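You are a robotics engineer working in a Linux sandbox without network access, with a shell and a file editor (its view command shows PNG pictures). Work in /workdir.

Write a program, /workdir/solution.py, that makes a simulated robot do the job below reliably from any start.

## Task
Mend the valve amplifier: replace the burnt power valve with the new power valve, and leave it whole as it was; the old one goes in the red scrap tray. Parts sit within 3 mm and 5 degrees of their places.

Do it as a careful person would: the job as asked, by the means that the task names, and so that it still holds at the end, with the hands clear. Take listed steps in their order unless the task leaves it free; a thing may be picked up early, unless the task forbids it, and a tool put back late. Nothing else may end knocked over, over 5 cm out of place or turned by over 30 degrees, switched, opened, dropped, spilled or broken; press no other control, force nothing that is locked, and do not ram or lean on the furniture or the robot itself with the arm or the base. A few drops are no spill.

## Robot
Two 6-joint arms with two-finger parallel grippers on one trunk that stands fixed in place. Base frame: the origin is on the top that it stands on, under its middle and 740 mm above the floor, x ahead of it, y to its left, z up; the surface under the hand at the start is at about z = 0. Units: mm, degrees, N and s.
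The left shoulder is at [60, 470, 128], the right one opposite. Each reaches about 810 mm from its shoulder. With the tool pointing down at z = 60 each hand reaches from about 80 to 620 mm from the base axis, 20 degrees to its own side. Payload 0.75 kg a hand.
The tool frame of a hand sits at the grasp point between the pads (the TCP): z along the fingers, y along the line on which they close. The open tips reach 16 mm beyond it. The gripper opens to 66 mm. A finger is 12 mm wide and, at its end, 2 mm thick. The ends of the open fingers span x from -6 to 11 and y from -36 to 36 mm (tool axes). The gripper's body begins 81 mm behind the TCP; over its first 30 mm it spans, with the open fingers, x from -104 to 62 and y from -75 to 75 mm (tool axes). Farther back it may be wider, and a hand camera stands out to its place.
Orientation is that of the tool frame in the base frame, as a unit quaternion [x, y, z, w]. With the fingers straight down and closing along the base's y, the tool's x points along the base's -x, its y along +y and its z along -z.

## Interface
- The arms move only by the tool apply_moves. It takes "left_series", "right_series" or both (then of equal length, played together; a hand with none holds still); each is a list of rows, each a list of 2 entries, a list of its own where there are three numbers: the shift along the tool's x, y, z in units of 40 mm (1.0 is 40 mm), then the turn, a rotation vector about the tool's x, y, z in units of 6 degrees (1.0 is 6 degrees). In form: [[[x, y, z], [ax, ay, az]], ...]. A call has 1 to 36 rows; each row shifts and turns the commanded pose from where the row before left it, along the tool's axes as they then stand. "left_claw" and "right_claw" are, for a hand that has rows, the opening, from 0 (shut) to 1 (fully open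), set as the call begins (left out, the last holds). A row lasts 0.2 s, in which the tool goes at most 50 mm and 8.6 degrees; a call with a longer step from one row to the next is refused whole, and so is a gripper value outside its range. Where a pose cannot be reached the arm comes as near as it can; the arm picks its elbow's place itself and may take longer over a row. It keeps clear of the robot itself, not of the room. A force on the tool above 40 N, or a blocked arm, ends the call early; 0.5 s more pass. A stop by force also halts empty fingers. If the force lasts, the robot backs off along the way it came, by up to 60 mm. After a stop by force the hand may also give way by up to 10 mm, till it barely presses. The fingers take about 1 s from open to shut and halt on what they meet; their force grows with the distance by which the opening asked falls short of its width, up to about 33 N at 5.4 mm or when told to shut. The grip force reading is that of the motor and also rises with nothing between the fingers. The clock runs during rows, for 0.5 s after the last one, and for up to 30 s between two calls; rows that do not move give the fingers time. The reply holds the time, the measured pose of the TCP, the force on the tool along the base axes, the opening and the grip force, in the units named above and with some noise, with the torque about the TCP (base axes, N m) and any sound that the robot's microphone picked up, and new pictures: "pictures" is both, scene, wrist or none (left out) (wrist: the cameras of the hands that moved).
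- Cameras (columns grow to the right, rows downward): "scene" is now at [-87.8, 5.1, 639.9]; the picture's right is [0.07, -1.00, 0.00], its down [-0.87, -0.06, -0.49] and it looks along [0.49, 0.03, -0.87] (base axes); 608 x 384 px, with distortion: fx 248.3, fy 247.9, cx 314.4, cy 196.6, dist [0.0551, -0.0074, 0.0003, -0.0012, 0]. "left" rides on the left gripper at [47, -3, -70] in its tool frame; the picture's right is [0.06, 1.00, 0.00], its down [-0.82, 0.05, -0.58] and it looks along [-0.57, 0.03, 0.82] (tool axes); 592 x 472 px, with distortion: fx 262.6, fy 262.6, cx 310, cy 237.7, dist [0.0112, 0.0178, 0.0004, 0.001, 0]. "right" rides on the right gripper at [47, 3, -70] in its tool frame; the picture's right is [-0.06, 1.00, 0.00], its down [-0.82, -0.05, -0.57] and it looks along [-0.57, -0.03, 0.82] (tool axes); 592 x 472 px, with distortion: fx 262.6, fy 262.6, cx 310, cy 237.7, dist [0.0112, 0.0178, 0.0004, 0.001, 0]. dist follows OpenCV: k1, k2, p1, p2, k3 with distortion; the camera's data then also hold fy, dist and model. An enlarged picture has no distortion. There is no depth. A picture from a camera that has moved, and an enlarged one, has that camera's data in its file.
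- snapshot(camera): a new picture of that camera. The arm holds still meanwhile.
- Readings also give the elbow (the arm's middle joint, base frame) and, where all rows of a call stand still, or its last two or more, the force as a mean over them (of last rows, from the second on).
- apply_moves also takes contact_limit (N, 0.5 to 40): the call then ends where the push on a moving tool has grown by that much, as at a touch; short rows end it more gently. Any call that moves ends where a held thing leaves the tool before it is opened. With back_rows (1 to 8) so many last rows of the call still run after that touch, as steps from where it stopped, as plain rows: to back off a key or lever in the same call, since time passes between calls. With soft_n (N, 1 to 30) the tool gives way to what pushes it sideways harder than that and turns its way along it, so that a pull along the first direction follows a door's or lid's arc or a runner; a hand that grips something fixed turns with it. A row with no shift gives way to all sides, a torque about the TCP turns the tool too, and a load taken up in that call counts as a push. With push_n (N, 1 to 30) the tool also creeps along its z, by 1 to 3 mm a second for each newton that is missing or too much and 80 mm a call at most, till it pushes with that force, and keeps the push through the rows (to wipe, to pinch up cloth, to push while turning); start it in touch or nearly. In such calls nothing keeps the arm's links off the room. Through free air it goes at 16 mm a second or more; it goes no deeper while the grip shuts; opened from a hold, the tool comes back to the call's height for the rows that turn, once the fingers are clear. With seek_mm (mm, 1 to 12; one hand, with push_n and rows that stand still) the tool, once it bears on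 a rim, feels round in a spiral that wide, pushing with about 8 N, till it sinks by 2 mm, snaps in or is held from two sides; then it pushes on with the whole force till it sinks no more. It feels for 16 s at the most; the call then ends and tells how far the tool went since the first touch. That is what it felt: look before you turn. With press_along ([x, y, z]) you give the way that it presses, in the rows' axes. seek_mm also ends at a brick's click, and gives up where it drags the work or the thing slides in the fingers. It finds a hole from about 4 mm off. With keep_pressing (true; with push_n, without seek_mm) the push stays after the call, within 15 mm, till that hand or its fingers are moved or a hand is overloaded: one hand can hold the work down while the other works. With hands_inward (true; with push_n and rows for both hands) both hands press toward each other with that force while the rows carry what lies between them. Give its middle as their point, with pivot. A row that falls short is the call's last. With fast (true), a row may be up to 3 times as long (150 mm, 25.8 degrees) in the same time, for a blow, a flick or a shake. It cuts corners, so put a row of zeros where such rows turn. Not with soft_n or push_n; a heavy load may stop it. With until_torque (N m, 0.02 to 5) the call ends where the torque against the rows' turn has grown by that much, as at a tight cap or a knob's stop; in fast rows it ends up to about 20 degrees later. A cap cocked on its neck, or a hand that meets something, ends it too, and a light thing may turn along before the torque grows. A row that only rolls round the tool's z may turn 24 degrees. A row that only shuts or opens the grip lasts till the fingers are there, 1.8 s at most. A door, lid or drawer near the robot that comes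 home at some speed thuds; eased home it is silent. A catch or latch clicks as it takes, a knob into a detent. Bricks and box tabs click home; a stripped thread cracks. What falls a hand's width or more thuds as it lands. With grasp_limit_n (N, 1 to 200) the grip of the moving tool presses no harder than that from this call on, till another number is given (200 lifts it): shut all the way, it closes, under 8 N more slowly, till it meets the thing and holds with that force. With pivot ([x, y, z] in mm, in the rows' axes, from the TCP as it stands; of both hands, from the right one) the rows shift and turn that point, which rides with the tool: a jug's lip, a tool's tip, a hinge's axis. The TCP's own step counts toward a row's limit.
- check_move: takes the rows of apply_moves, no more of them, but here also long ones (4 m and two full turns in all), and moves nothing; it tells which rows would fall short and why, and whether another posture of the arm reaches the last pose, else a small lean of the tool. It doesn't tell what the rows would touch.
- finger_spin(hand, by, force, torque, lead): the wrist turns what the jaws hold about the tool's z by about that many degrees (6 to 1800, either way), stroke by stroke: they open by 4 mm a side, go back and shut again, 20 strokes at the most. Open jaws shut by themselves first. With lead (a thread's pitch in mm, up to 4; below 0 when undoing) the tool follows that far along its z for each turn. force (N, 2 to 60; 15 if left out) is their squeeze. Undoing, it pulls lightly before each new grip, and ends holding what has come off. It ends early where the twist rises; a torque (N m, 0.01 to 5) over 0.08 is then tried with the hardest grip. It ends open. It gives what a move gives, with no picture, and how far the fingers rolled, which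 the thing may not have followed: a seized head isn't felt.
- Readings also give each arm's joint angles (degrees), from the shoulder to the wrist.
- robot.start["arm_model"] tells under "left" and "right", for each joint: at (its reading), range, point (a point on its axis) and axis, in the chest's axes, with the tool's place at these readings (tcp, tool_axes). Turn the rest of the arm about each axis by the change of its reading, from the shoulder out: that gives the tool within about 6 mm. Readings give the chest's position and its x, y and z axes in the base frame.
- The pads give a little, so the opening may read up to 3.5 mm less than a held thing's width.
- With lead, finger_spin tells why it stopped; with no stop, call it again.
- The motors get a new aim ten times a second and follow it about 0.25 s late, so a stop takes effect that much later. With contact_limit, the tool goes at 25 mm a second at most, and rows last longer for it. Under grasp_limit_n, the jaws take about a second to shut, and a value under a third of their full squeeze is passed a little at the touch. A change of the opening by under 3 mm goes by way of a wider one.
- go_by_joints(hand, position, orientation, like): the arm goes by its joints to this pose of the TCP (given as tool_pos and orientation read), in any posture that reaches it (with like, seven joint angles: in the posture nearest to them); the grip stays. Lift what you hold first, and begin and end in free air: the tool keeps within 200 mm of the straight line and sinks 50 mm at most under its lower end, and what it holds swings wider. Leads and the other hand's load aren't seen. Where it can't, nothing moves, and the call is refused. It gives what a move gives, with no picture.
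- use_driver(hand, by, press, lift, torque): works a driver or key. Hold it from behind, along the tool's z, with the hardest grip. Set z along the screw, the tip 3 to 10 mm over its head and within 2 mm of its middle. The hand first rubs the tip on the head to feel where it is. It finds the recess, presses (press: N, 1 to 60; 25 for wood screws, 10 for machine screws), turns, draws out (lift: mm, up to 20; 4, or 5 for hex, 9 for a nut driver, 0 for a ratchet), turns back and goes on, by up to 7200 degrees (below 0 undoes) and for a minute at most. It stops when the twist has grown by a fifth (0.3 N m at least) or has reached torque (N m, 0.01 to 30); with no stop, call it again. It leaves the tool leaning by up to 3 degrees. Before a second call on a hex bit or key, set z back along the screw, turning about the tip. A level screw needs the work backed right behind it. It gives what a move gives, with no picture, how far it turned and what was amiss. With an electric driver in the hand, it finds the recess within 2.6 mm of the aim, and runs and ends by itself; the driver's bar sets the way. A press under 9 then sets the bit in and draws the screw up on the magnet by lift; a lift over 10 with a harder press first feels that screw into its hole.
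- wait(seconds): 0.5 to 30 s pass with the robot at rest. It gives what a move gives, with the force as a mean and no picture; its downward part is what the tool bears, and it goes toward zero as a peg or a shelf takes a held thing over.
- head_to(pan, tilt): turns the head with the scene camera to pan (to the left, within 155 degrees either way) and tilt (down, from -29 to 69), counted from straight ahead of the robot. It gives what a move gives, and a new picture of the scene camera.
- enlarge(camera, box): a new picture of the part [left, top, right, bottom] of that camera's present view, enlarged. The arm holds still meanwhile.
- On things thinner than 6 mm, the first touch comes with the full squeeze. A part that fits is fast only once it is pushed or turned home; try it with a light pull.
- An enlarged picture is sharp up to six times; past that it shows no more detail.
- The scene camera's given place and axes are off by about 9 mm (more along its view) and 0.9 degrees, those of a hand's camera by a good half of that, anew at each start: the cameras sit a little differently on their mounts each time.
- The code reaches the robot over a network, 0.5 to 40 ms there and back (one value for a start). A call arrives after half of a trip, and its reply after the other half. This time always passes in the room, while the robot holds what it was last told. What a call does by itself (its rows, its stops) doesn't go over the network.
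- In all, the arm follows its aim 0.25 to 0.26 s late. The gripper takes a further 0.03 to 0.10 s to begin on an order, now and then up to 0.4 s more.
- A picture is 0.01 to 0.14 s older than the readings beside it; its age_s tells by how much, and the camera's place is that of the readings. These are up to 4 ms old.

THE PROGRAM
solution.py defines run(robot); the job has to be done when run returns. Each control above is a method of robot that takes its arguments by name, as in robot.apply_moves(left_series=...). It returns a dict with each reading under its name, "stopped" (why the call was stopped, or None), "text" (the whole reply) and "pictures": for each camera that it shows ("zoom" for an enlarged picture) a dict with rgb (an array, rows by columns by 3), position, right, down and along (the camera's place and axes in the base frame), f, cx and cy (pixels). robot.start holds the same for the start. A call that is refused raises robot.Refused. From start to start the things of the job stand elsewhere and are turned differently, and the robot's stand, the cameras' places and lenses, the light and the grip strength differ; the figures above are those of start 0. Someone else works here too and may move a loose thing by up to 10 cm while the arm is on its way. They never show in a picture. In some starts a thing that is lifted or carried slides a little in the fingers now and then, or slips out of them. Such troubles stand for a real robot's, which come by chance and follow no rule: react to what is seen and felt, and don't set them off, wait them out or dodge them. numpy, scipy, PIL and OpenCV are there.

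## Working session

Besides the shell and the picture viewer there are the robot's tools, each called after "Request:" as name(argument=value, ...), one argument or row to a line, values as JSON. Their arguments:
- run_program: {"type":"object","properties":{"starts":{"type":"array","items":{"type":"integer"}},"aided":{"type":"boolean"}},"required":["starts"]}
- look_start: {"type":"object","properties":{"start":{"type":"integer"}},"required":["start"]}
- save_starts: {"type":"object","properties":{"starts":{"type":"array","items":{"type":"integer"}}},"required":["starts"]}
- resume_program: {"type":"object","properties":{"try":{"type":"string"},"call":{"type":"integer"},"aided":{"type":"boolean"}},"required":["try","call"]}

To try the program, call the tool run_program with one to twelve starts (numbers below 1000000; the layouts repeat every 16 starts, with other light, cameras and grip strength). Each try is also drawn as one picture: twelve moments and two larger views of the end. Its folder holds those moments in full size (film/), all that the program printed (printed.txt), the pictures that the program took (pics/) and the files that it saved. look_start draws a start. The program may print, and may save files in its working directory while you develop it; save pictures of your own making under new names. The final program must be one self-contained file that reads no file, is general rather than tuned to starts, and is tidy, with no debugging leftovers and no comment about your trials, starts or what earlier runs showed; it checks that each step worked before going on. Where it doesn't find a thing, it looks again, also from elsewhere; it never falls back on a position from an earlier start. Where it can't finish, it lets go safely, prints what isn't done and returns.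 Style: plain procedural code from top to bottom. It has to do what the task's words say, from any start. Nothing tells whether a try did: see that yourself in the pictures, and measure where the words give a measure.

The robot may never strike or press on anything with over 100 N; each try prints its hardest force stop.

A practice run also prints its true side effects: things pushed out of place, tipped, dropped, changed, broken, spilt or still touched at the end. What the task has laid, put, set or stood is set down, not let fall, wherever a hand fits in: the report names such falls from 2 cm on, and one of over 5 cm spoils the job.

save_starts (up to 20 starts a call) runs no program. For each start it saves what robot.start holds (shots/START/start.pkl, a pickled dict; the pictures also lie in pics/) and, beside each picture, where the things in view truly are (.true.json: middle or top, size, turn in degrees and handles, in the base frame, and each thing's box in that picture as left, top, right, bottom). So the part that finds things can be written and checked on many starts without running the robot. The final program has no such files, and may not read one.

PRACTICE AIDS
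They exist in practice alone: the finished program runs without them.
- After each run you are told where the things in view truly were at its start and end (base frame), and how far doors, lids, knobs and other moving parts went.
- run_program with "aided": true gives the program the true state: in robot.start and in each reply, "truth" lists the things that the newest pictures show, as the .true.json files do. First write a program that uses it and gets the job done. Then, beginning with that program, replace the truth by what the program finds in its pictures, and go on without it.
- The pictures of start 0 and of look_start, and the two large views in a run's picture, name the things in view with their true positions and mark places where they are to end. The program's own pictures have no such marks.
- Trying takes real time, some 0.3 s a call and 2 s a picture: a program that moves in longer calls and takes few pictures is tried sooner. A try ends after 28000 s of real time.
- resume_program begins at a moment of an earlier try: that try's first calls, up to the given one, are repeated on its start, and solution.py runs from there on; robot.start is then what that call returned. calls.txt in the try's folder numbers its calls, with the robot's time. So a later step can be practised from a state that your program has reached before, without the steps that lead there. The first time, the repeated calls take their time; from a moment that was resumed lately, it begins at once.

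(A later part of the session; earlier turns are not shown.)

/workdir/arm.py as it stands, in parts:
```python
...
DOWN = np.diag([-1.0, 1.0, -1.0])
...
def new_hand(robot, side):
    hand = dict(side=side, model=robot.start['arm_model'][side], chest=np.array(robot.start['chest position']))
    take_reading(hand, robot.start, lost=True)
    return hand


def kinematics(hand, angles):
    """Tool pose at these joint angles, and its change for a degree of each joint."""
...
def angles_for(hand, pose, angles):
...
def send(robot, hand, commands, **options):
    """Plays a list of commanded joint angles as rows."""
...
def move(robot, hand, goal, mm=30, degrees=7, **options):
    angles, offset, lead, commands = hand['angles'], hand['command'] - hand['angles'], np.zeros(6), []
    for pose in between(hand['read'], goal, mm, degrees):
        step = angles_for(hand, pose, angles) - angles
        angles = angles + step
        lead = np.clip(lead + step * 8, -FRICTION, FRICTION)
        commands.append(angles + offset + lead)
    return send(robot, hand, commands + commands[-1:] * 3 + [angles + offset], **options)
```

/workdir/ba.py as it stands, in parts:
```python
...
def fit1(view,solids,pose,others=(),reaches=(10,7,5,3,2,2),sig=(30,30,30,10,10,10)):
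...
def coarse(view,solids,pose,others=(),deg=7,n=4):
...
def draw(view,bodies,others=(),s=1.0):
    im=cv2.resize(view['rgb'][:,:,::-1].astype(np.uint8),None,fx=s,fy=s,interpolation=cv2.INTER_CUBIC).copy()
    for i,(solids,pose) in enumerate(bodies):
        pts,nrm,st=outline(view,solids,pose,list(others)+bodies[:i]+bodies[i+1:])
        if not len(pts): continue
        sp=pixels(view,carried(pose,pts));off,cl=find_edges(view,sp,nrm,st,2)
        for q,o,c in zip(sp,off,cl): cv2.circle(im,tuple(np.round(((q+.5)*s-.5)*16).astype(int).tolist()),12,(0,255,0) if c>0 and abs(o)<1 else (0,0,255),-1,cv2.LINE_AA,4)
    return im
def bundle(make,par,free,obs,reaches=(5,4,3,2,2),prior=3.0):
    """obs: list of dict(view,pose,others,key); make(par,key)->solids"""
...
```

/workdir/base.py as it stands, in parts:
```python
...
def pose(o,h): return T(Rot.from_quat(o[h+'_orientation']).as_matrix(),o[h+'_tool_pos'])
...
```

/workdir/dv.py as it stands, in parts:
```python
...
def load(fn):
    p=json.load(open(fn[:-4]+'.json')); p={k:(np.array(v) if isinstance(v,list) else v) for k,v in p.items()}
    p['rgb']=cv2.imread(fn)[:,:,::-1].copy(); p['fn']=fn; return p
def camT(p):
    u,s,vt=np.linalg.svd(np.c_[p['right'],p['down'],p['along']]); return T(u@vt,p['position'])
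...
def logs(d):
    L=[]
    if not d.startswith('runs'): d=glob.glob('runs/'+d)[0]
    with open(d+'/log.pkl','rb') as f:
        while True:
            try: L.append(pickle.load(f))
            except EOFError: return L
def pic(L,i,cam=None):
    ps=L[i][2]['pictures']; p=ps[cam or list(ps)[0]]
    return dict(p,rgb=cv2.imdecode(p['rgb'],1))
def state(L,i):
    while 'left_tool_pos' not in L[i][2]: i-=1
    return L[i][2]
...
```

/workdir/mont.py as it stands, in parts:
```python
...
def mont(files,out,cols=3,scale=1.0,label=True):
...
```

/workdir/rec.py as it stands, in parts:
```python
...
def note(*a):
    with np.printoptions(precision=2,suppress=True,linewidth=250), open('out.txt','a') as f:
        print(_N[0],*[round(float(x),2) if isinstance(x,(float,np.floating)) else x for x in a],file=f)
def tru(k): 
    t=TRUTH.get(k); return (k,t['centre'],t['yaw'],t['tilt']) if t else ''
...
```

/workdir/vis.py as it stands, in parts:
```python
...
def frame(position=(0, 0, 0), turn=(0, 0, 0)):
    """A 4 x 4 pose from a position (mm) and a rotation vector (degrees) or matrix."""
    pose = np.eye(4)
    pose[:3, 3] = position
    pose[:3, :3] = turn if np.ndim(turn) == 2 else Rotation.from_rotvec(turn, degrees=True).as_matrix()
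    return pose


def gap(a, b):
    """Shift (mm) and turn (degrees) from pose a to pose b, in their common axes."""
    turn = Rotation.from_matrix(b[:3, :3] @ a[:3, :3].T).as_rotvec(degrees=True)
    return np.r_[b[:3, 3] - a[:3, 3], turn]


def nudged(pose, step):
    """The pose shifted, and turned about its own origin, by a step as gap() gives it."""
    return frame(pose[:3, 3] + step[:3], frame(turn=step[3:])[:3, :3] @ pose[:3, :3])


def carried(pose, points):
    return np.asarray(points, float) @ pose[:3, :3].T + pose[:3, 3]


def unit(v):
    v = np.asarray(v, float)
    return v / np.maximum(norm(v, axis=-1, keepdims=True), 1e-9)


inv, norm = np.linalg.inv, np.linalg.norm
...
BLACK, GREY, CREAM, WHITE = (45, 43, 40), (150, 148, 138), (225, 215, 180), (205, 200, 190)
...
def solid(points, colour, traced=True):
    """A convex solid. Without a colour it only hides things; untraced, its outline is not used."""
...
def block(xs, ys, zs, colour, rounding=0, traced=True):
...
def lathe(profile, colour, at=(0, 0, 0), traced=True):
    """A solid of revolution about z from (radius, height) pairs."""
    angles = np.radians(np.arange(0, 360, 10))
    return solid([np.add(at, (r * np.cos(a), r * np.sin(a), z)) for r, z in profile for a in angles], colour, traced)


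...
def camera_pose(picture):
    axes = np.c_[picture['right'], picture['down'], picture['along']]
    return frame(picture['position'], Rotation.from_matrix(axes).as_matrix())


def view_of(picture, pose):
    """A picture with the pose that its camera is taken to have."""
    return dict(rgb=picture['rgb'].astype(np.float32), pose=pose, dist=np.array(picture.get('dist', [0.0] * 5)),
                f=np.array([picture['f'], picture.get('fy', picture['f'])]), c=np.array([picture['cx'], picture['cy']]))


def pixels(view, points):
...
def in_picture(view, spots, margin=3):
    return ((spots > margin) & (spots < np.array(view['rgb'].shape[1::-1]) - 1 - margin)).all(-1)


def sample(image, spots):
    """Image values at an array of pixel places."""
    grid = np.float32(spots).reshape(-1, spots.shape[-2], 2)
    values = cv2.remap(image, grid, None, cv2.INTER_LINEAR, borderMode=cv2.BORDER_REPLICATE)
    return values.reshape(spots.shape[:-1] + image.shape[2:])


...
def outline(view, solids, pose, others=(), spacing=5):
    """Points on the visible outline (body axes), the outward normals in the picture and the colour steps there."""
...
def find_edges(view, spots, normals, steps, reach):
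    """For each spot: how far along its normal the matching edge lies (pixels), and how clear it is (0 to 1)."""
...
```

View /workdir/v/m.png

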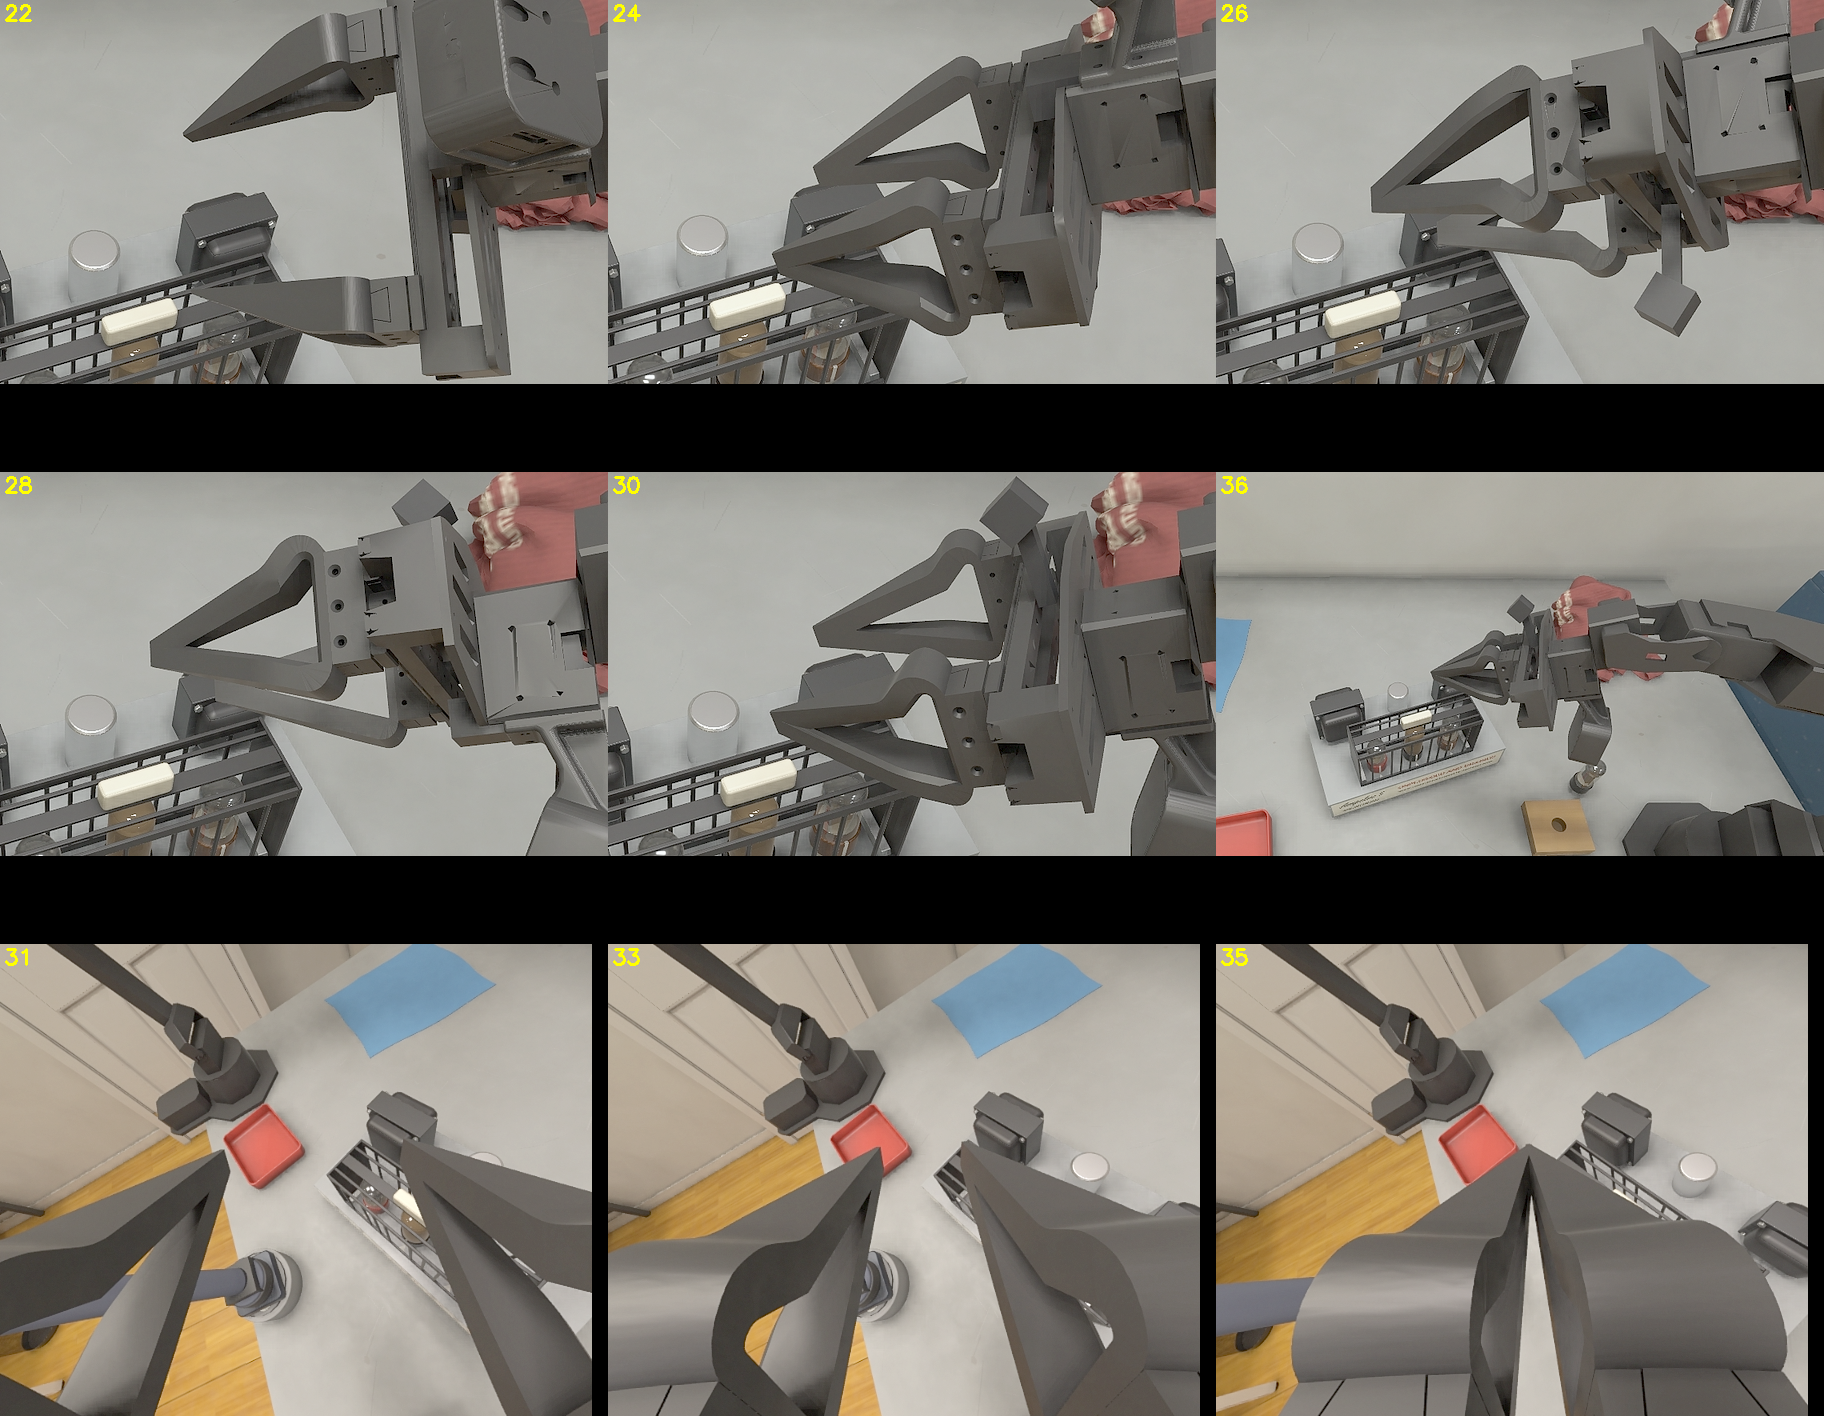

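```bash
cd /workdir; cat > m2.py <<'EOF'
from ba import *
P=dict(xa=-3,xb=6,t=1.5,zt=16,xc=-15,xd=21,e0=0,e=0.3,t2=16,t3=16)
def make(p,w):
    S=[]
    for s in (-1,1):
        pts=[(p['xa'],p['e0'],p['zt']),(p['xb'],p['e0'],p['zt']),(p['xa'],p['t'],p['zt']),(p['xb'],p['t'],p['zt']),(p['xc'],p['e'],-26),(p['xd'],p['e'],-26),(p['xc'],p['t2'],-26),(p['xd'],p['t3'],-26)]
        S.append(solid([(x,s*(y+w/2),z) for x,y,z in pts],BLACK))
        S.append(solid([(x,s*(y+w/2),z) for xs,ys,z in [((-19,23),(-.5,19),-25),((-32,36),(-.5,24),-45),((-32,36),(-.5,24),-80)] for x in xs for y in ys],None))
    return S
if __name__=='__main__':
    obs=[]
    L=logs('005*')
    def add(p,o,h,sig,co):
        v=view_of(p,inv(pose(o,h))@camT(p));w=o[h+'_gripper_width']; w=66 if w>65 else w
        S=make(P,w)
        if co: X,q=coarse(v,S,np.eye(4),deg=3)
        else: X,q=fit1(v,S,np.eye(4),(),(25,18,10,6,4),sig)
        obs.append(dict(view=v,pose=X,key=w,sig=sig,h=h))
    for i in (22,24,26,28,30): add(pic(L,i),state(L,i),'right',[30]*3+[5]*3,1)
    for i in (31,32,33,34): add(pic(L,i),state(L,i),'right',[5]*3+[.02]*3,0)
    for s in range(16):
        d=pickle.load(open(f'shots/{s}/start.pkl','rb'))
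        for h in ('left','right'): add(d['pictures'][h],d,h,[5]*3+[.02]*3,0)
    par=bundle(make,P,[k for k in P if k not in('zt','xa')],obs,(12,9,7,5,4,3))
    for o in obs[5:]: o['sig']=[5]*3+[.5]*3
    par=bundle(make,par,[k for k in P if k not in('zt','xa')],obs,(4,3,3,2,2,2))
    E=np.array([gap(o['view']['pose'],inv(o['pose'])@o['view']['pose']) for o in obs])
    print(E[5:15]);print('mean',E[9:].mean(0),'sd',E[9:].std(0),'L',E[9::2].mean(0),'R',E[10::2].mean(0))
    print([gap(np.eye(4),o['pose']) for o in obs[:5]])
    mont([draw(o['view'],[(make(par,o['key']),o['pose'])]) for o in [obs[i] for i in (0,1,3,5,7,12)]],'v/m.png',3,.8)
EOF
python3 m2.py
```

```text
q [0.66 0.73 0.76 0.67 0.53 0.85 0.76 0.71 0.83 0.94 0.83 1.   0.97 0.87 0.98 1.   1.   0.98 0.98 0.92 1.   1.   0.94 0.93 0.75 0.9  0.99 1.   1.   0.98 0.54 0.98 0.9  1.   1.   0.94 0.95 0.98 0.86
 0.97 0.74] med 0.19
xb=6.75, t=0.88(±0.4), xc=-18.58(±0.6), xd=14.52(±0.4), e0=-0.65, e=3.72(±0.3), t2=18.11(±1.1), t3=21.51(±1.2)
q [0.64 0.74 0.77 0.74 0.51 0.83 0.78 0.75 0.86 1.   0.96 1.   1.   1.   0.98 1.   1.   1.   0.98 1.   1.   1.   0.94 1.   0.98 1.   1.   1.   1.   1.   0.58 1.   0.9  1.   1.   0.96 0.95 0.98 0.89
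 0.99 0.85] med 0.06
xb=6.77, t=1.11(±0.4), xc=-18.96(±0.6), xd=14.86(±0.4), e0=-0.52, e=4.03(±0.3), t2=18.01(±1.1), t3=20.33(±1.2)
[[ 1.38 -0.96 -0.52 -0.06 -0.16  0.3 ]
 [ 1.09 -1.55  0.32 -0.2  -0.12  0.24]
 [ 0.79 -1.39  0.65 -0.14 -0.18  0.29]
 [-0.75 -2.    4.3  -0.43 -0.27  0.21]
 [ 1.3   1.02 -3.23 -0.15  0.06 -0.66]
 [-3.68  2.99  4.41  0.44  0.46 -0.27]
 [-3.81 -3.08  3.4   0.19  0.35 -0.05]
 [-2.04  4.32  2.04 -0.03 -0.49  0.39]
 [-4.12 -3.44  3.62 -0.67 -0.21  0.12]
 [-1.63  3.06  0.7   0.19 -0.43  0.07]]
mean [-2.4   0.04  1.16 -0.06  0.02 -0.  ] sd [3.74 2.77 5.21 0.39 0.31 0.3 ] L [-2.07 -0.34  1.26 -0.3   0.11 -0.16] R [-2.73  0.42  1.06  0.17 -0.07  0.16]
[array([-13.36,  -1.19,  -9.53,  -5.36,  -4.78,   8.94]), array([-5.5 , 10.83, -5.31, -0.55,  0.21, -2.87]), array([  9.61,  17.84, -22.96,   2.26,  -0.91,  -2.17]), array([33.19, 54.85, 18.7 ,  9.51, -6.79, -6.  ]), array([10.87, -4.52, -1.31, -1.51, -3.45,  4.92])]
```

View /workdir/v/m.png

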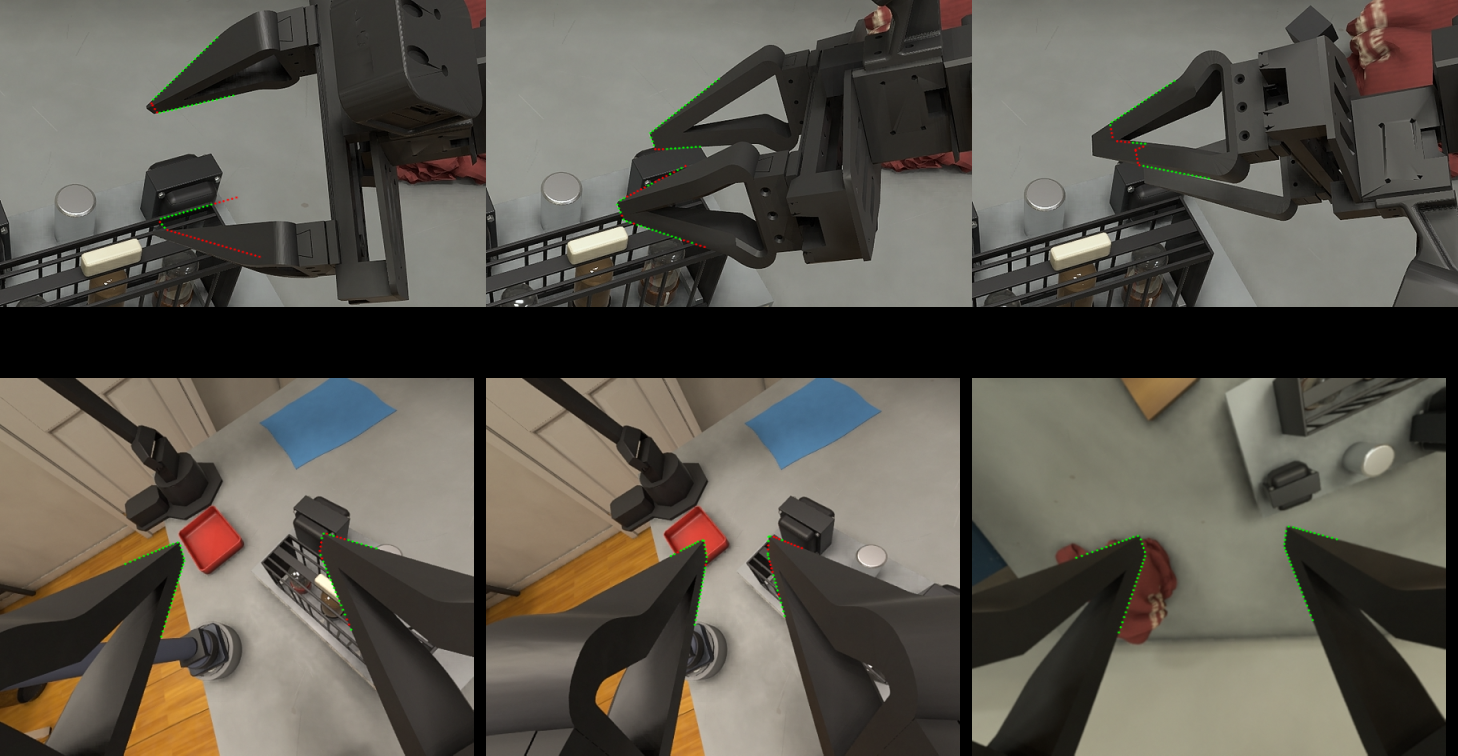

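```bash
cd /workdir; cat > m3.py <<'EOF'
from ba import *
par,obs=pickle.load(open('m1.pkl','rb'))
L=pickle.load(open('runs/003_start12/log.pkl','rb'));m=L[0][2]['arm_model']['left']
D=[]
for o in obs[2:]:
    n=int(o['fn'].split('/')[-1][:3]);r=L[n-2][2]
    D.append((pose(r,'left'),np.array(r['left_joint angles'])[J],o['view']['pose'],o['A0']@inv(o['pose'])@o['view']['pose']))
X=[inv(d[0])@d[2] for d in D];X0=nudged(X[0],np.mean([gap(X[0],x) for x in X],0));print(gap(np.eye(4),X0))
Q=[ik(m,d[2]@inv(X0),d[1]) for d in D]
def res(x,mode):
    R=[]
    for d,q in zip(D,Q):
        if mode==0: M=fk(m,q+x[:6])
        else: M=nudged(fk(m,q+[0,0,0,0,0,x[15]]),x[:6])
        M=nudged(M@nudged(X0,x[6:12]),np.r_[x[12:15],0,0,0])
        R.append(gap(M,d[3])*[1,1,1,3,3,3])
    return np.r_[np.ravel(R),x[:6]/5,x[6:9]/5,x[9:12]/.5,x[12:15]/2,x[15]/3]
for mode in (0,1):
    s=least_squares(res,np.zeros(16),args=(mode,));print(s.x);R=s.fun[:-16].reshape(-1,6)/[1,1,1,3,3,3];print(R.std(0))
    if mode==0: print(R)
EOF
python3 m3.py
```

```text
[ 46.98  -3.   -70.93 -28.09 -26.43  83.59]
[-0.49 -0.52  0.36  2.97 -1.    3.06  4.68  1.01  6.39 -0.17  0.45 -0.04 -1.03  2.1  -1.17  0.  ]
[0.31 0.42 0.4  0.05 0.09 0.08]
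[[ 0.03  0.38 -0.31  0.01  0.09 -0.02]
 [-0.1  -0.21  0.04  0.02  0.03 -0.04]
 [ 0.36 -0.16  0.17  0.02  0.01 -0.  ]
 [-0.07  0.55 -0.54 -0.07 -0.04 -0.01]
 [ 0.32 -0.25 -0.2   0.07 -0.02 -0.04]
 [ 0.21 -0.12  0.61 -0.06 -0.02 -0.08]
 [-0.07  0.43 -0.09 -0.06 -0.05 -0.01]
 [-0.5   0.32  0.1  -0.03  0.07  0.22]
 [ 0.29  0.39  0.11 -0.12 -0.02 -0.07]
 [-0.04 -0.26  0.11  0.03  0.17  0.09]
 [ 0.15 -1.04  0.66 -0.01  0.15  0.07]
 [-0.77  0.33 -0.85 -0.02 -0.18 -0.02]
 [-0.09  0.15 -0.12 -0.07  0.01 -0.07]]
[-5.01 -1.15 -2.05 -2.01  2.22  2.73  4.6   0.97  2.47 -0.29  0.46 -0.   -0.8  -0.18 -0.33 -0.24]
[0.71 0.46 0.45 0.15 0.22 0.42]
```

```bash
cd /workdir; cat > vis2.py <<'EOF'


def fit(sightings, pose, spread, reaches=(10, 7, 5, 3, 2, 2), expected=None):
    """Moves a body until its outline lies on the edges of all sightings (view, solids, other bodies).

    spread is how far it may lie from the expected pose (mm and degrees, as gap() gives them).
    Returns the pose, the share of the outline that matches in each view, and the pose's covariance."""
    expected = pose if expected is None else expected
    stiffness = np.diag(np.array(spread, float) ** -2)
    for reach in reaches:
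        slopes, offsets, clarity = [], [], []
        for view, solids, others in sightings:
            points, normals, steps = outline(view, solids, pose, others)
            spots = pixels(view, carried(pose, points))
            moved = [pixels(view, carried(nudged(pose, d), points)) for d in np.eye(6) * 0.01]
            slopes.append(((moved - spots) * normals).sum(2).T / 0.01)
            found = find_edges(view, spots, normals, steps, reach) if len(points) else np.zeros((2, 0))
            offsets.append(found[0])
            clarity.append(found[1])
        a, b, step = np.vstack(slopes), np.hstack(offsets), np.zeros(6)
        for width in reach * np.array([1, 0.7, 0.5, 0.3, 0.25]):
            weighted = a.T * 0.2 * np.hstack(clarity) / (1 + ((b - a @ step) / width) ** 2) ** 2
            covariance = inv(weighted @ a + stiffness)
            step = covariance @ (weighted @ b + stiffness @ gap(pose, expected))
        pose = nudged(pose, step)
    match = [np.sum((abs(b - a @ step) < 1.2) & (c > 0)) / max(len(b), 25) for a, b, c in zip(slopes, offsets, clarity)]
    return pose, np.array(match), covariance


def edge_map(view, blur):
    """Gradients of the blurred logarithmic picture: rows by columns by colour, along x and along y."""
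    soft = cv2.GaussianBlur(np.log(view['rgb'] + 20), (0, 0), blur)
    return [np.gradient(soft, axis=axis) * blur for axis in (1, 0)]


def rate(view, edges, solids, pose, changes, others=(), count=120):
    """How well the outline lies on edges after each of many changes (4 x 4, base axes) of the pose."""
    points, normals, steps = outline(view, solids, pose, others, 3)
    if len(points) < 8:
        return np.zeros(len(changes))
    some = slice(None, None, len(points) // count + 1)
    spots = pixels(view, carried(pose, points[some]) @ changes[:, :3, :3].transpose(0, 2, 1) + changes[:, None, :3, 3])
    rise = sum((sample(edges[k], spots) * steps[some]).sum(2) * normals[some, k] for k in (0, 1))
    return (np.tanh(5 * rise) * in_picture(view, spots)).mean(1)


def search(view, solids, guesses, changes, spread, blur, others=(), tries=4):
    """Tries every change of every guessed pose, fits the most promising ones and returns the best fit."""
    edges = edge_map(view, blur)
    rating = np.array([rate(view, edges, solids, guess, changes, others) for guess in guesses])
    corners = np.vstack([part['points'][::9] for part in solids])
    tried, fits = [], []
    for index in np.argsort(-rating, axis=None)[:400]:
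        pose = changes[index % len(changes)] @ guesses[index // len(changes)]
        spots = pixels(view, carried(pose, corners))
        if len(fits) < tries and all(np.median(norm(spots - old, axis=1)) > 2.5 * blur for old in tried):
            tried.append(spots)
            fits.append(fit([(view, solids, others)], pose, spread, (3 * blur, 2 * blur, blur + 1, 3, 2, 2)))
    return max(fits, key=lambda result: result[1][0])


def shifts(extent, step):
    ticks = np.arange(-extent, extent + 0.01, step)
    return np.array([frame((x, y, 0), np.eye(3)) for x in ticks for y in ticks])


def swings(view, extent):
    """Turns about a camera, for when it does not look quite where it is taken to."""
    ticks = np.arange(-extent, extent + 0.01, 0.75)
    turns = Rotation.from_rotvec(list(itertools.product(ticks, ticks, ticks[::3])), degrees=True).as_matrix()
    return view['pose'] @ np.array([frame(turn=turn) for turn in turns]) @ inv(view['pose'])
EOF
cat > parts.py <<'EOF'


# ---------------------------------------------------------------- the things, each in its own axes (mm)

def cage_solids():
    parts = [block((-94, 94), (-6, 6), (92, 93.6), BLACK), block((-22, 22), (-6, 6), (93.6, 112), CREAM, 3.4)]
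    for s in (-1, 1):
        parts.append(block((92.8 * s, 95 * s), (-28, 28), (0, 93.6), BLACK))
        parts.append(block((-94, 94), (14.5 * s, 17.5 * s), (92, 93.6), BLACK))
        parts += [block((-94, 94), (25.5 * s, 28 * s), zs, BLACK) for zs in ((0, 7.3), (86.6, 93.6))]
        parts += [block((x - 1.2, x + 1.2), (25.7 * s, 28 * s), (3, 90), BLACK)
                  for x in (-75, -45, -30, -15, 15, 30, 45, 75)]
    return parts


def amplifier_solids():
    parts = [block((-135, -55.3), (28.8, 57.2), (62, 133.2), BLACK),
             block((-126.9, -63.4), (11, 75), (67.6, 127.6), BLACK, 9),
             block((74.3, 135.7), (31.5, 54.2), (62, 116.5), BLACK),
             block((80.6, 129.4), (17.3, 68.4), (67.5, 111), BLACK, 8.4),
             lathe([(17, 62), (17, 125)], None, (8, 42, 0))]
    return parts + [lathe([(16.5,62),(16.5,84),(14,h-8),(8,h)],None,(x,-45,0)) for x,h in ((-60,128),(0,144),(60,136))]


def finger_solids(width):
    tip = [(-3, -0.5, 16), (6.8, -0.5, 16), (-3, 1.1, 16), (6.8, 1.1, 16),
           (-19, 4, -26), (14.9, 4, -26), (-19, 18, -26), (14.9, 20.3, -26)]
    root = [(x, y, z) for xs, ys, z in [((-19, 20), (1, 21), -25), ((-32, 32), (1, 24), -45), ((-32, 32), (1, 24), -80)]
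            for x in xs for y in ys]
    return [solid([(x, s * (y + width / 2), z) for x, y, z in points], colour)
            for s in (-1, 1) for points, colour in ((tip, BLACK), (root, None))]


CAGE, AMPLIFIER = cage_solids(), amplifier_solids()
CAGE_SEAT, SOCKET = frame((0, -45, 62)), frame((0, -45, 52))
def placed(solids, pose):
    return [solid(carried(pose, p['points']), None if np.isnan(p['colour'][0]) else tuple(p['colour']), p['traced']) for p in solids]
CLOSED = AMPLIFIER + placed(CAGE, CAGE_SEAT)
EOF
cat > cal.py <<'EOF'


# ---------------------------------------------------------------- where a hand truly is

FAULT_SPREAD = np.array([1.2, 0.8, 0.8, 3, 3, 3, 8, 8, 3])  # joint offsets (degrees), then the arm's foot (mm)


def tool_pose(hand, angles=None, fault=None):
    fault = hand['fault'] if fault is None else fault
    return frame(fault[6:9]) @ kinematics(hand, (hand['angles'] if angles is None else angles) + fault[:6])[0]


def eye_pose(hand, angles=None, fault=None):
    fault = hand['fault'] if fault is None else fault
    return tool_pose(hand, angles, fault) @ nudged(hand['mount'], fault[9:])


def as_read(hand, pose):
    angles = angles_for(hand, frame(-hand['fault'][6:9]) @ pose, hand['angles'])
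    return kinematics(hand, angles - hand['fault'][:6])[0]


def learn(hand):
    """Fits the hand's faults to all its sightings of the amplifier; the newest counts most."""
    for _ in range(2):
        fault, normal = hand['fault'], np.diag(np.r_[FAULT_SPREAD ** -2.0, np.zeros(6)])
        normal[9:, 9:] = hand['mount weight']
        pull = -normal @ fault
        for age, (angles, seen, truly, covariance) in enumerate(hand['fixes'][::-1]):
            misses = np.array([gap(truly, eye_pose(hand, angles, fault + d) @ seen) for d in np.eye(16, 15) * 0.01])
            slopes = (misses[:15] - misses[15]).T / 0.01
            play = np.array([0.03, 0.04, 0.04, 0.1, 0.1, 0.1, 0.3, 0.3, 0.3]) * (1 if age else 0.25)
            weight = inv(4 * covariance + slopes[:, :9] * play ** 2 @ slopes[:, :9].T)
            normal, pull = normal + slopes.T @ weight @ slopes, pull - slopes.T @ weight @ misses[15]
        hand['fault'] = fault + np.linalg.solve(normal, pull)


def close_up(robot, camera, view, points, most=6):
    """An enlarged picture that holds these points."""
    size = np.array(view['rgb'].shape[1::-1])
    spots = np.clip(pixels(view, points), 0, size)
    half = size / 2 * np.clip((np.ptp(spots, axis=0) / size).max(), 1 / most, 1)
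    middle = np.clip((spots.min(0) + spots.max(0)) / 2, half, size - half)
    box = np.round(np.r_[middle - half, middle + half]).astype(int).tolist()
    return robot.enlarge(camera=camera, box=box)['pictures']['zoom']


def around(solids, pose, margin):
    points = carried(pose, np.vstack([part['points'] for part in solids]))
    return np.vstack([points + margin * way for way in np.r_[np.eye(3), -np.eye(3)]])


def scene_view(robot, world, points=None):
    if points is None:
        picture = robot.snapshot(camera='scene')['pictures']['scene']
    else:
        picture = close_up(robot, 'scene', world['overview'], points)
    return view_of(picture, camera_pose(picture) @ world['head fault'])


def hand_view(robot, hand, points=None):
    if points is None:
        picture = robot.snapshot(camera=hand['side'])['pictures'][hand['side']]
    else:
        picture = close_up(robot, hand['side'], view_of(robot.start['pictures'][hand['side']], eye_pose(hand)), points)
    hand['read'] = camera_pose(picture) @ inv(hand['given mount'])
    hand['angles'] = angles_for(hand, hand['read'], hand['angles'])
    return view_of(picture, eye_pose(hand))
EOF
cat > e4.py <<'EOF'
def R_(*v): return frame(turn=v)[:3,:3]
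def go(robot,h,B,n=1,**k):
    for i in range(n):
        ok=move(robot,h,as_read(h,B),**k); e=gap(B,tool_pose(h))
        if not ok or norm(e[:3])<1: break
    note('go',h['side'],B[:3,3],e,h['force'],h['width'])
def grip(robot,h,mm,n=4,**k): send(robot,h,[h['command']]*n,**{h['side']+'_claw':mm/66},**k)
def fix(robot,W,h,solids,wide=0):
    v=hand_view(robot,h);oth=[(finger_solids(h['width']),tool_pose(h))];oth=[([dict(p,colour=np.full(3,np.nan)) for p in oth[0][0]],oth[0][1])]
    sp=[20,20,20,5,5,5]
    X,q,cov=search(v,solids,[W['amp']],swings(v,wide or 3),sp,2,oth)
    note('fix',q,gap(v['pose'],W['amp']@inv(X)@v['pose']),np.sqrt(np.diag(cov)))
    if q[0]>.6: h['fixes'].append((h['angles'],inv(v['pose'])@X,W['amp'],cov));learn(h)
def setup(robot):
    H={}
    for s,y in (('left',1),('right',-1)):
        h=H[s]=new_hand(robot,s);h['fault']=np.zeros(15);h['fixes']=[]
        h['given mount']=h['mount']=inv(h['read'])@camera_pose(robot.start['pictures'][s])
        go(robot,h,frame((370,230*y,290),DOWN))
        S=[]
        for w in (24,66):
            grip(robot,h,w);v=hand_view(robot,h);S.append((dict(v,pose=h['mount']),finger_solids(h['width']),()))
        X,q,cov=fit(S,np.eye(4),[5,5,5,.02,.02,.02],(25,18,10,6));X,q,cov=fit(S,X,[5,5,5,.4,.4,.4],(4,3,2,2))
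        note('mount',q,gap(np.eye(4),X));h['mount']=inv(X)@h['mount'];h['mount weight']=np.diag(np.array([1.5,.5,1.5,.3,.3,.3])**-2)
    p=robot.head_to(pan=0,tilt=65)['pictures']['scene'];W={'overview':view_of(p,camera_pose(p)),'head fault':np.eye(4)}
    t=_tm.time()
    X,q,cov=search(W['overview'],CLOSED,[frame((230,-20,0),(0,0,a)) for a in range(0,360,6)],shifts(150,6),[30,30,10,.5,.5,10],1.5)
    note('amp',q,gap(np.eye(4),X),_tm.time()-t)
    v=scene_view(robot,W,around(CLOSED,X,8));X,q,cov=fit([(v,CLOSED,())],X,[30,30,30,3,3,10])
    A=frame((X[0,3],X[1,3],0),(0,0,np.degrees(np.arctan2(X[1,0],X[0,0]))));A[:2,3]-=X[2,3]*v['pose'][:2,2]/v['pose'][2,2]*.7
    W['amp']=A;W['head fault']=inv(v['pose'])@A@inv(X)@v['pose'];W['overview']['pose']=W['overview']['pose']@W['head fault']
    note('amp',q,gap(np.eye(4),X),gap(np.eye(4),A),tru('grey'))
    for s,y in (('left',1),('right',-1)):
        h=H[s];c=carried(A,[0,-20,0]);sh=np.array([60,470*y,0]);u=unit(c-sh);az=np.degrees(np.arctan2(u[1],u[0]))
        for k,(back,z,lean,roll) in enumerate([(90,270,0,0),(20,250,15,70*y),(20,250,15,-70*y)]):
            go(robot,h,frame(c-u*back+[0,0,z],R_(0,0,az)@R_(0,-lean,0)@DOWN@R_(0,0,roll)))
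            fix(robot,W,h,CLOSED,9 if k==0 else 4.5)
        note(h['fault'])
        go(robot,h,frame((330,380*y,290),DOWN))
    return H,W
def run(robot):
    H,W=setup(robot);A=W['amp'];R=H['right'];L=H['left']
    for k,m in (('new',60),('wooden',55),('tray',90)):
        scene_view(robot,W,np.array(TRUTH[k]['centre'])+m*np.r_[np.eye(3),-np.eye(3)])
    G=A@frame((0,-45,175),R_(0,0,180)@R_(0,-10,0)@DOWN);up=lambda B,z:frame((0,0,z))@B
    grip(robot,R,32);go(robot,R,up(G,60));go(robot,R,up(G,25),2);fix(robot,W,R,CLOSED);go(robot,R,up(G,3),2,mm=8);fix(robot,W,R,CLOSED);go(robot,R,G,2,mm=8)
    scene_view(robot,W,around(CAGE,A@CAGE_SEAT,10))
    grip(robot,R,0,6);note(R['width'],R['reply']['right_grasp_force'])
    for z in (5,10,20,50,100):
        go(robot,R,up(G,z),mm=8);scene_view(robot,W,around(CLOSED,A,30));note(tru('black'))
    fix(robot,W,R,AMPLIFIER)
    P=frame((450,-170,113),G[:3,:3]);go(robot,R,up(P,160),mm=20)
    for z in (20,8,3,-1):
        go(robot,R,up(P,z),mm=12);hand_view(robot,R);note(tru('black'))
    grip(robot,R,40);go(robot,R,up(P,130));scene_view(robot,W,around(AMPLIFIER,A,10));note(tru('black'))
    G=A@frame((0,-45,126),R_(0,0,120)@DOWN)
    grip(robot,R,44);go(robot,R,up(G,90));fix(robot,W,R,AMPLIFIER);go(robot,R,up(G,45),2);fix(robot,W,R,AMPLIFIER);go(robot,R,G,3,mm=8);fix(robot,W,R,AMPLIFIER);go(robot,R,G,2)
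    grip(robot,R,0,6);note(R['width'],R['reply']['right_grasp_force'])
    box=carried(A,[0,-45,90])+50*np.r_[np.eye(3),-np.eye(3)]
    for z in (3,6,9,12,16,25,50):
        go(robot,R,up(G,z),mm=8);scene_view(robot,W,box);note(tru('burnt'))
        if z>=16: fix(robot,W,R,AMPLIFIER)
    hand_view(robot,R,box)
    _pk.dump((H,W),open('state.pkl','wb'))
EOF
sed -i 's/lead + step \* 8/lead + step * 4/' arm.py
cat vis.py vis2.py parts.py arm.py cal.py e4.py rec.py > solution.py
```

```text
(no output)
```

Request:
run_program(
  starts=[8],
  aided=true,
)

```text
start 8: the program ran to its end; ended at 131 s after 95 calls; force stops 0; side effects: va burnt is still touched; picture: runs/006_start8/film.png
truly, at the start (base frame, mm): grey valve amplifier middle [264.0, -23.0, 67.0], turned -71.0 degrees; red driver valve middle [202.0, 19.0, 90.0], turned -71.0 degrees; new power valve middle [190.0, -319.0, 46.0], turned 6.0 degrees; brown rectifier valve middle [241.0, -94.0, 94.0], turned -71.0 degrees; black valve cage middle [222.0, -38.0, 118.0], turned -71.0 degrees; burnt power valve middle [222.0, -38.0, 98.0], turned -71.0 degrees; red scrap tray top [69.0, 250.0, 4.0], turned -78.0 degrees; wooden valve holder middle [120.0, -265.0, 12.0], turned -88.0 degrees; red scrap tray middle [69.0, 250.0, 15.0], turned -78.0 degrees
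truly, at the end (base frame, mm): grey valve amplifier middle [264.0, -23.0, 67.0], turned -71.0 degrees; red driver valve middle [202.0, 19.0, 90.0], turned -71.0 degrees; new power valve middle [190.0, -319.0, 46.0], turned 6.0 degrees; brown rectifier valve middle [241.0, -94.0, 94.0], turned -71.0 degrees; black valve cage middle [448.0, -169.0, 56.0], turned -71.0 degrees; burnt power valve middle [222.0, -35.0, 150.0], turned -71.0 degrees; red scrap tray top [69.0, 250.0, 4.0], turned -78.0 degrees; wooden valve holder middle [120.0, -265.0, 12.0], turned -88.0 degrees; blue polishing cloth middle [472.0, 438.0, 1.0], its own corners [[344.0, 569.0, 2.0], [339.0, 320.0, 1.0], [592.0, 312.0, 1.0], [596.0, 562.0, 1.0]], 100% lying open; red scrap tray middle [69.0, 250.0, 15.0], turned -78.0 degrees
```

```bash
cd /workdir; d=$(ls -d runs/* | tail -1); cat $d/out.txt | sed 's/  */ /g' | cut -c1-170
```

```text
1 go left [370. 230. 290.] [ 1.9 -0.4 -1.3 0.11 -0. 0.34] [ 6.9 -5.3 5. ] 66.2
5 mount [1. 1.] [ 1.42 -0.16 5.9 0.14 0.01 -0.19]
6 go right [ 370. -230. 290.] [-1.9 -0.1 -1.7 -0.34 0.11 -0.46] [-1.9 -2.5 -2.8] 66.2
10 mount [0.97 1. ] [-3.95 2.21 -1.59 0.07 0.03 -0.1 ]
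11 amp [0.99] [266.18 -21.93 -0.36 0.07 0.03 -70.84] 2.9
12 amp [0.97] [265.17 -21.94 -0.22 0.31 0.45 -70.78] [265.1 -21.94 0. 0. 0. -70.78] ('grey', [264.0, -23.0, 67.0], -71.0, 0)
13 go left [214.72 55.79 270. ] [-1.92 2.41 -1. 0.45 0.25 -0.12] [-1.2 -0.1 -0.5] 65.6
14 fix [0.95] [-12.69 -6.37 -2.65 -1.57 -4.92 3.41] [0.73 0.61 0.7 0.3 0.31 0.16]
15 go left [239.22 -9.78 250. ] [ 0.06 2.23 -0.28 0.14 -0.07 0.13] [-3.6 7.6 -5.4] 65.6
16 fix [0.93] [ 2.74 -0.78 -1.87 0.09 0.1 -0.17] [0.39 0.6 0.5 0.29 0.23 0.14]
17 go left [239.22 -9.78 250. ] [ 2.03 1.2 -0.39 -0.25 -0.15 -0.26] [ 1.1 -0.6 -1.3] 65.6
18 fix [0.91] [-3.69 -2.42 -1.04 0.13 -0.47 0.3 ] [0.39 0.5 0.39 0.24 0.17 0.09]
18 [ 1.51 0.06 -0.03 -4.18 -2.78 3.93 -7.87 -1.45 -0.47 2.89 -0.13 0.17 0.02 -0.12 -0.01]
19 go left [330. 380. 290.] [-1.91 2.07 4.48 0.08 -0.97 0.46] [-3.7 1.2 -2.4] 65.6
20 go right [ 211.24 -111.45 270. ] [ 2.36 -2.25 -0. -0.09 0.35 0.03] [-1.3 -4.8 -2.5] 65.7
21 fix [0.97] [ 1.04 -1.08 2.63 -0.34 -1.41 1.98] [0.54 0.64 0.65 0.28 0.24 0.16]
22 go right [238.44 -46.95 250. ] [-2.47 2.04 0.54 -0.04 0.24 -0.04] [-2.4 -6.1 -3.3] 65.7
23 fix [0.96] [ 0.87 -1.18 -0.9 -0.34 0.04 0.12] [0.51 0.59 0.52 0.29 0.22 0.11]
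24 go right [238.44 -46.95 250. ] [-2.41 -1.15 -0.27 0.09 -0.18 0.18] [-1. -0.4 0. ] 65.7
25 fix [0.95] [-2.38 2.61 0.43 -0.42 -0.08 -0.1 ] [0.36 0.45 0.37 0.2 0.16 0.11]
25 [ 0.45 -0.04 -0.1 -1.62 0.03 -1.77 -0.37 0.2 0.86 0.87 0.22 -0.72 -0.18 -0.09 -0.09]
26 go right [ 330. -380. 290.] [-0.92 -1.13 5.24 -0.1 -0.74 -0.38] [-2.1 -1.4 -1. ] 65.7
31 go right [222.61 -36.75 235. ] [-1.52 1.34 -6.35 -0.42 0.71 0.05] [1.1 4.1 1.8] 31.9
33 go right [222.61 -36.75 200. ] [-0.16 -0.03 0.3 -0.07 0.02 0.15] [ 0.1 0.7 -0.8] 31.9
34 fix [0.97] [ 0.01 -0.49 -0.05 0.05 0. 0.04] [0.42 0.52 0.32 0.23 0.18 0.11]
36 go right [222.61 -36.75 178. ] [-0.89 -0.21 1.09 0.19 0.02 -0.33] [2.2 5.9 2.3] 31.9
37 fix [0.98] [-0.06 -0.18 0.07 -0.14 0.1 0.05] [0.31 0.43 0.23 0.19 0.14 0.09]
39 go right [222.61 -36.75 175. ] [-0.45 -0.85 0.62 0.1 -0.24 -0.17] [-2. -2.7 -0.9] 31.9
41 11.8 31.2
42 go right [222.61 -36.75 180. ] [-1.43 -0.66 -4.11 -0.64 0.28 0.03] [-5.5 -9.5 -6.1] 11.8
43 ('black', [222.0, -38.0, 118.0], -71.0, 0)
44 ! apply_moves None ['heard: pop']
44 go right [222.61 -36.75 185. ] [ 0.57 1.16 -1.22 -0.04 0.13 0.06] [ 0. 3.6 -1.5] 11.8
45 ('black', [224.0, -36.0, 126.0], -71.0, 0)
46 go right [222.61 -36.75 195. ] [ 1.31 1.3 -1.2 0.17 -0.18 0.14] [ 2.6 5.2 -2.2] 11.8
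47 ('black', [225.0, -35.0, 136.0], -71.0, 1)
48 go right [222.61 -36.75 225. ] [-0.15 -1.12 -1.4 -0.46 0.14 -0.08] [ 0.5 1.5 -4. ] 11.8
49 ('black', [223.0, -38.0, 166.0], -71.0, 0)
50 go right [222.61 -36.75 275. ] [-0.79 -1.37 5.23 0.53 -0.12 0.22] [-3.5 -6.6 -8. ] 11.8
51 ('black', [223.0, -38.0, 222.0], -71.0, 1)
52 fix [0.79] [-1.61 0.36 -6.47 0.44 -1.43 0.66] [4.32 5.44 6.63 3.55 2.53 2.31]
53 go right [ 450. -170. 273.] [ 1.66 0.22 -4.87 -0.33 0.06 -0.88] [11.1 6.2 4.2] 11.8
54 go right [ 450. -170. 133.] [ 0.7 0.49 3.34 0.1 -0.25 0.06] [ 2.9 2.1 -1.5] 11.8
55 ('black', [451.0, -169.0, 78.0], -71.0, 0)
56 go right [ 450. -170. 121.] [-2.14 -0.72 1.55 -0.2 0.12 0.01] [-3.3 -2.9 -3.7] 11.8
57 ('black', [447.0, -171.0, 64.0], -71.0, 0)
58 go right [ 450. -170. 116.] [-3.28 -0.73 1.13 -0.06 0.31 0.05] [-7.7 -5.1 -5. ] 11.8
59 ('black', [446.0, -170.0, 58.0], -71.0, 0)
60 go right [ 450. -170. 112.] [-1.61 1.01 2.84 0.39 -0.43 0. ] [-0.3 0.5 -1. ] 11.8
61 ('black', [448.0, -169.0, 56.0], -71.0, 0)
63 go right [ 450. -170. 243.] [-0.44 0.67 -0.43 -0.12 -0.09 0.2 ] [-2. -1.9 -2.6] 39.7
64 ('black', [448.0, -169.0, 56.0], -71.0, 0)
66 go right [222.61 -36.75 216. ] [ 0.02 1.48 0.95 -0.1 0.35 0.37] [-0.3 1.9 0.5] 43.7
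67 fix [0.89] [-2.1 1.4 -0.51 -0.09 -0.4 -0.16] [2.78 1.16 1.6 0.99 1.66 0.62]
69 go right [222.61 -36.75 171. ] [-0.35 -0.71 -0.52 -0.07 0.09 -0.33] [-2. -4.6 -2.1] 43.7
70 fix [0.95] [-1.92 0.4 -1.25 0.06 -0.53 -0.03] [2.36 0.88 1.32 0.78 1.42 0.59]
73 go right [222.61 -36.75 126. ] [ 1.7 -0.17 -0.75 -0.15 -0.3 0.11] [-3.5 -7.4 -1.6] 43.7
74 fix [0.91] [-0.16 1.52 0.67 -0.32 0.23 0.03] [2.93 1.07 1.57 1.02 1.78 0.65]
76 go right [222.61 -36.75 126. ] [-1.22 -0.93 -1.11 -0.45 0.42 0.01] [ 1.4 2.8 -1.6] 43.7
77 27.3 31.0
78 ! apply_moves None ['heard: pop']
78 go right [222.61 -36.75 129. ] [-0.91 -1.43 -1.49 -0.51 0.27 -0.01] [ 1. 2.6 -0.2] 27.3
79 ('burnt', [222.0, -38.0, 101.0], -71.0, 0)
80 go right [222.61 -36.75 132. ] [-0.9 -1.52 -1.19 -0.21 0.15 -0.01] [-3.7 -6.3 -4. ] 27.3
81 ('burnt', [222.0, -38.0, 104.0], -71.0, 0)
82 go right [222.61 -36.75 135. ] [ 0.29 -0.11 -0.46 -0.07 -0.17 0.07] [-1.7 -5.4 -4.6] 27.3
83 ('burnt', [223.0, -37.0, 108.0], -71.0, 2)
84 go right [222.61 -36.75 138. ] [ 1.07 2.4 2.14 0.79 -0.41 -0.05] [ 0.8 -0.3 -1.5] 27.3
85 ('burnt', [224.0, -34.0, 114.0], -71.0, 1)
86 go right [222.61 -36.75 142. ] [-0.1 1.37 3.61 0.34 0.01 0.02] [-1.4 -0.4 0. ] 27.3
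87 ('burnt', [222.0, -35.0, 119.0], -71.0, 1)
88 fix [0.75] [-0.41 -0.43 -0.49 0.22 -0.07 0.12] [3.43 1.18 2.03 1.53 2.08 1.38]
89 go right [222.61 -36.75 151. ] [-0.92 -0.93 -3.46 -0.34 0.2 -0.22] [-0.7 -2.3 -2.7] 27.3
90 ('burnt', [221.0, -37.0, 121.0], -71.0, 2)
91 fix [0.75] [-0.71 0.39 -0.17 0.02 -0.13 -0.07] [3.65 1.23 2.32 1.79 2.19 1.55]
92 go right [222.61 -36.75 176. ] [-0.32 1.07 0.15 0.16 -0.1 -0.16] [ 0.1 1.4 -1.4] 27.3
93 ('burnt', [222.0, -36.0, 150.0], -71.0, 1)
94 fix [0.73] [-2.21 2.28 -1.48 -0.26 -0.71 -0.55] [3.51 1.2 2.19 1.05 1.76 1.2 ]
```

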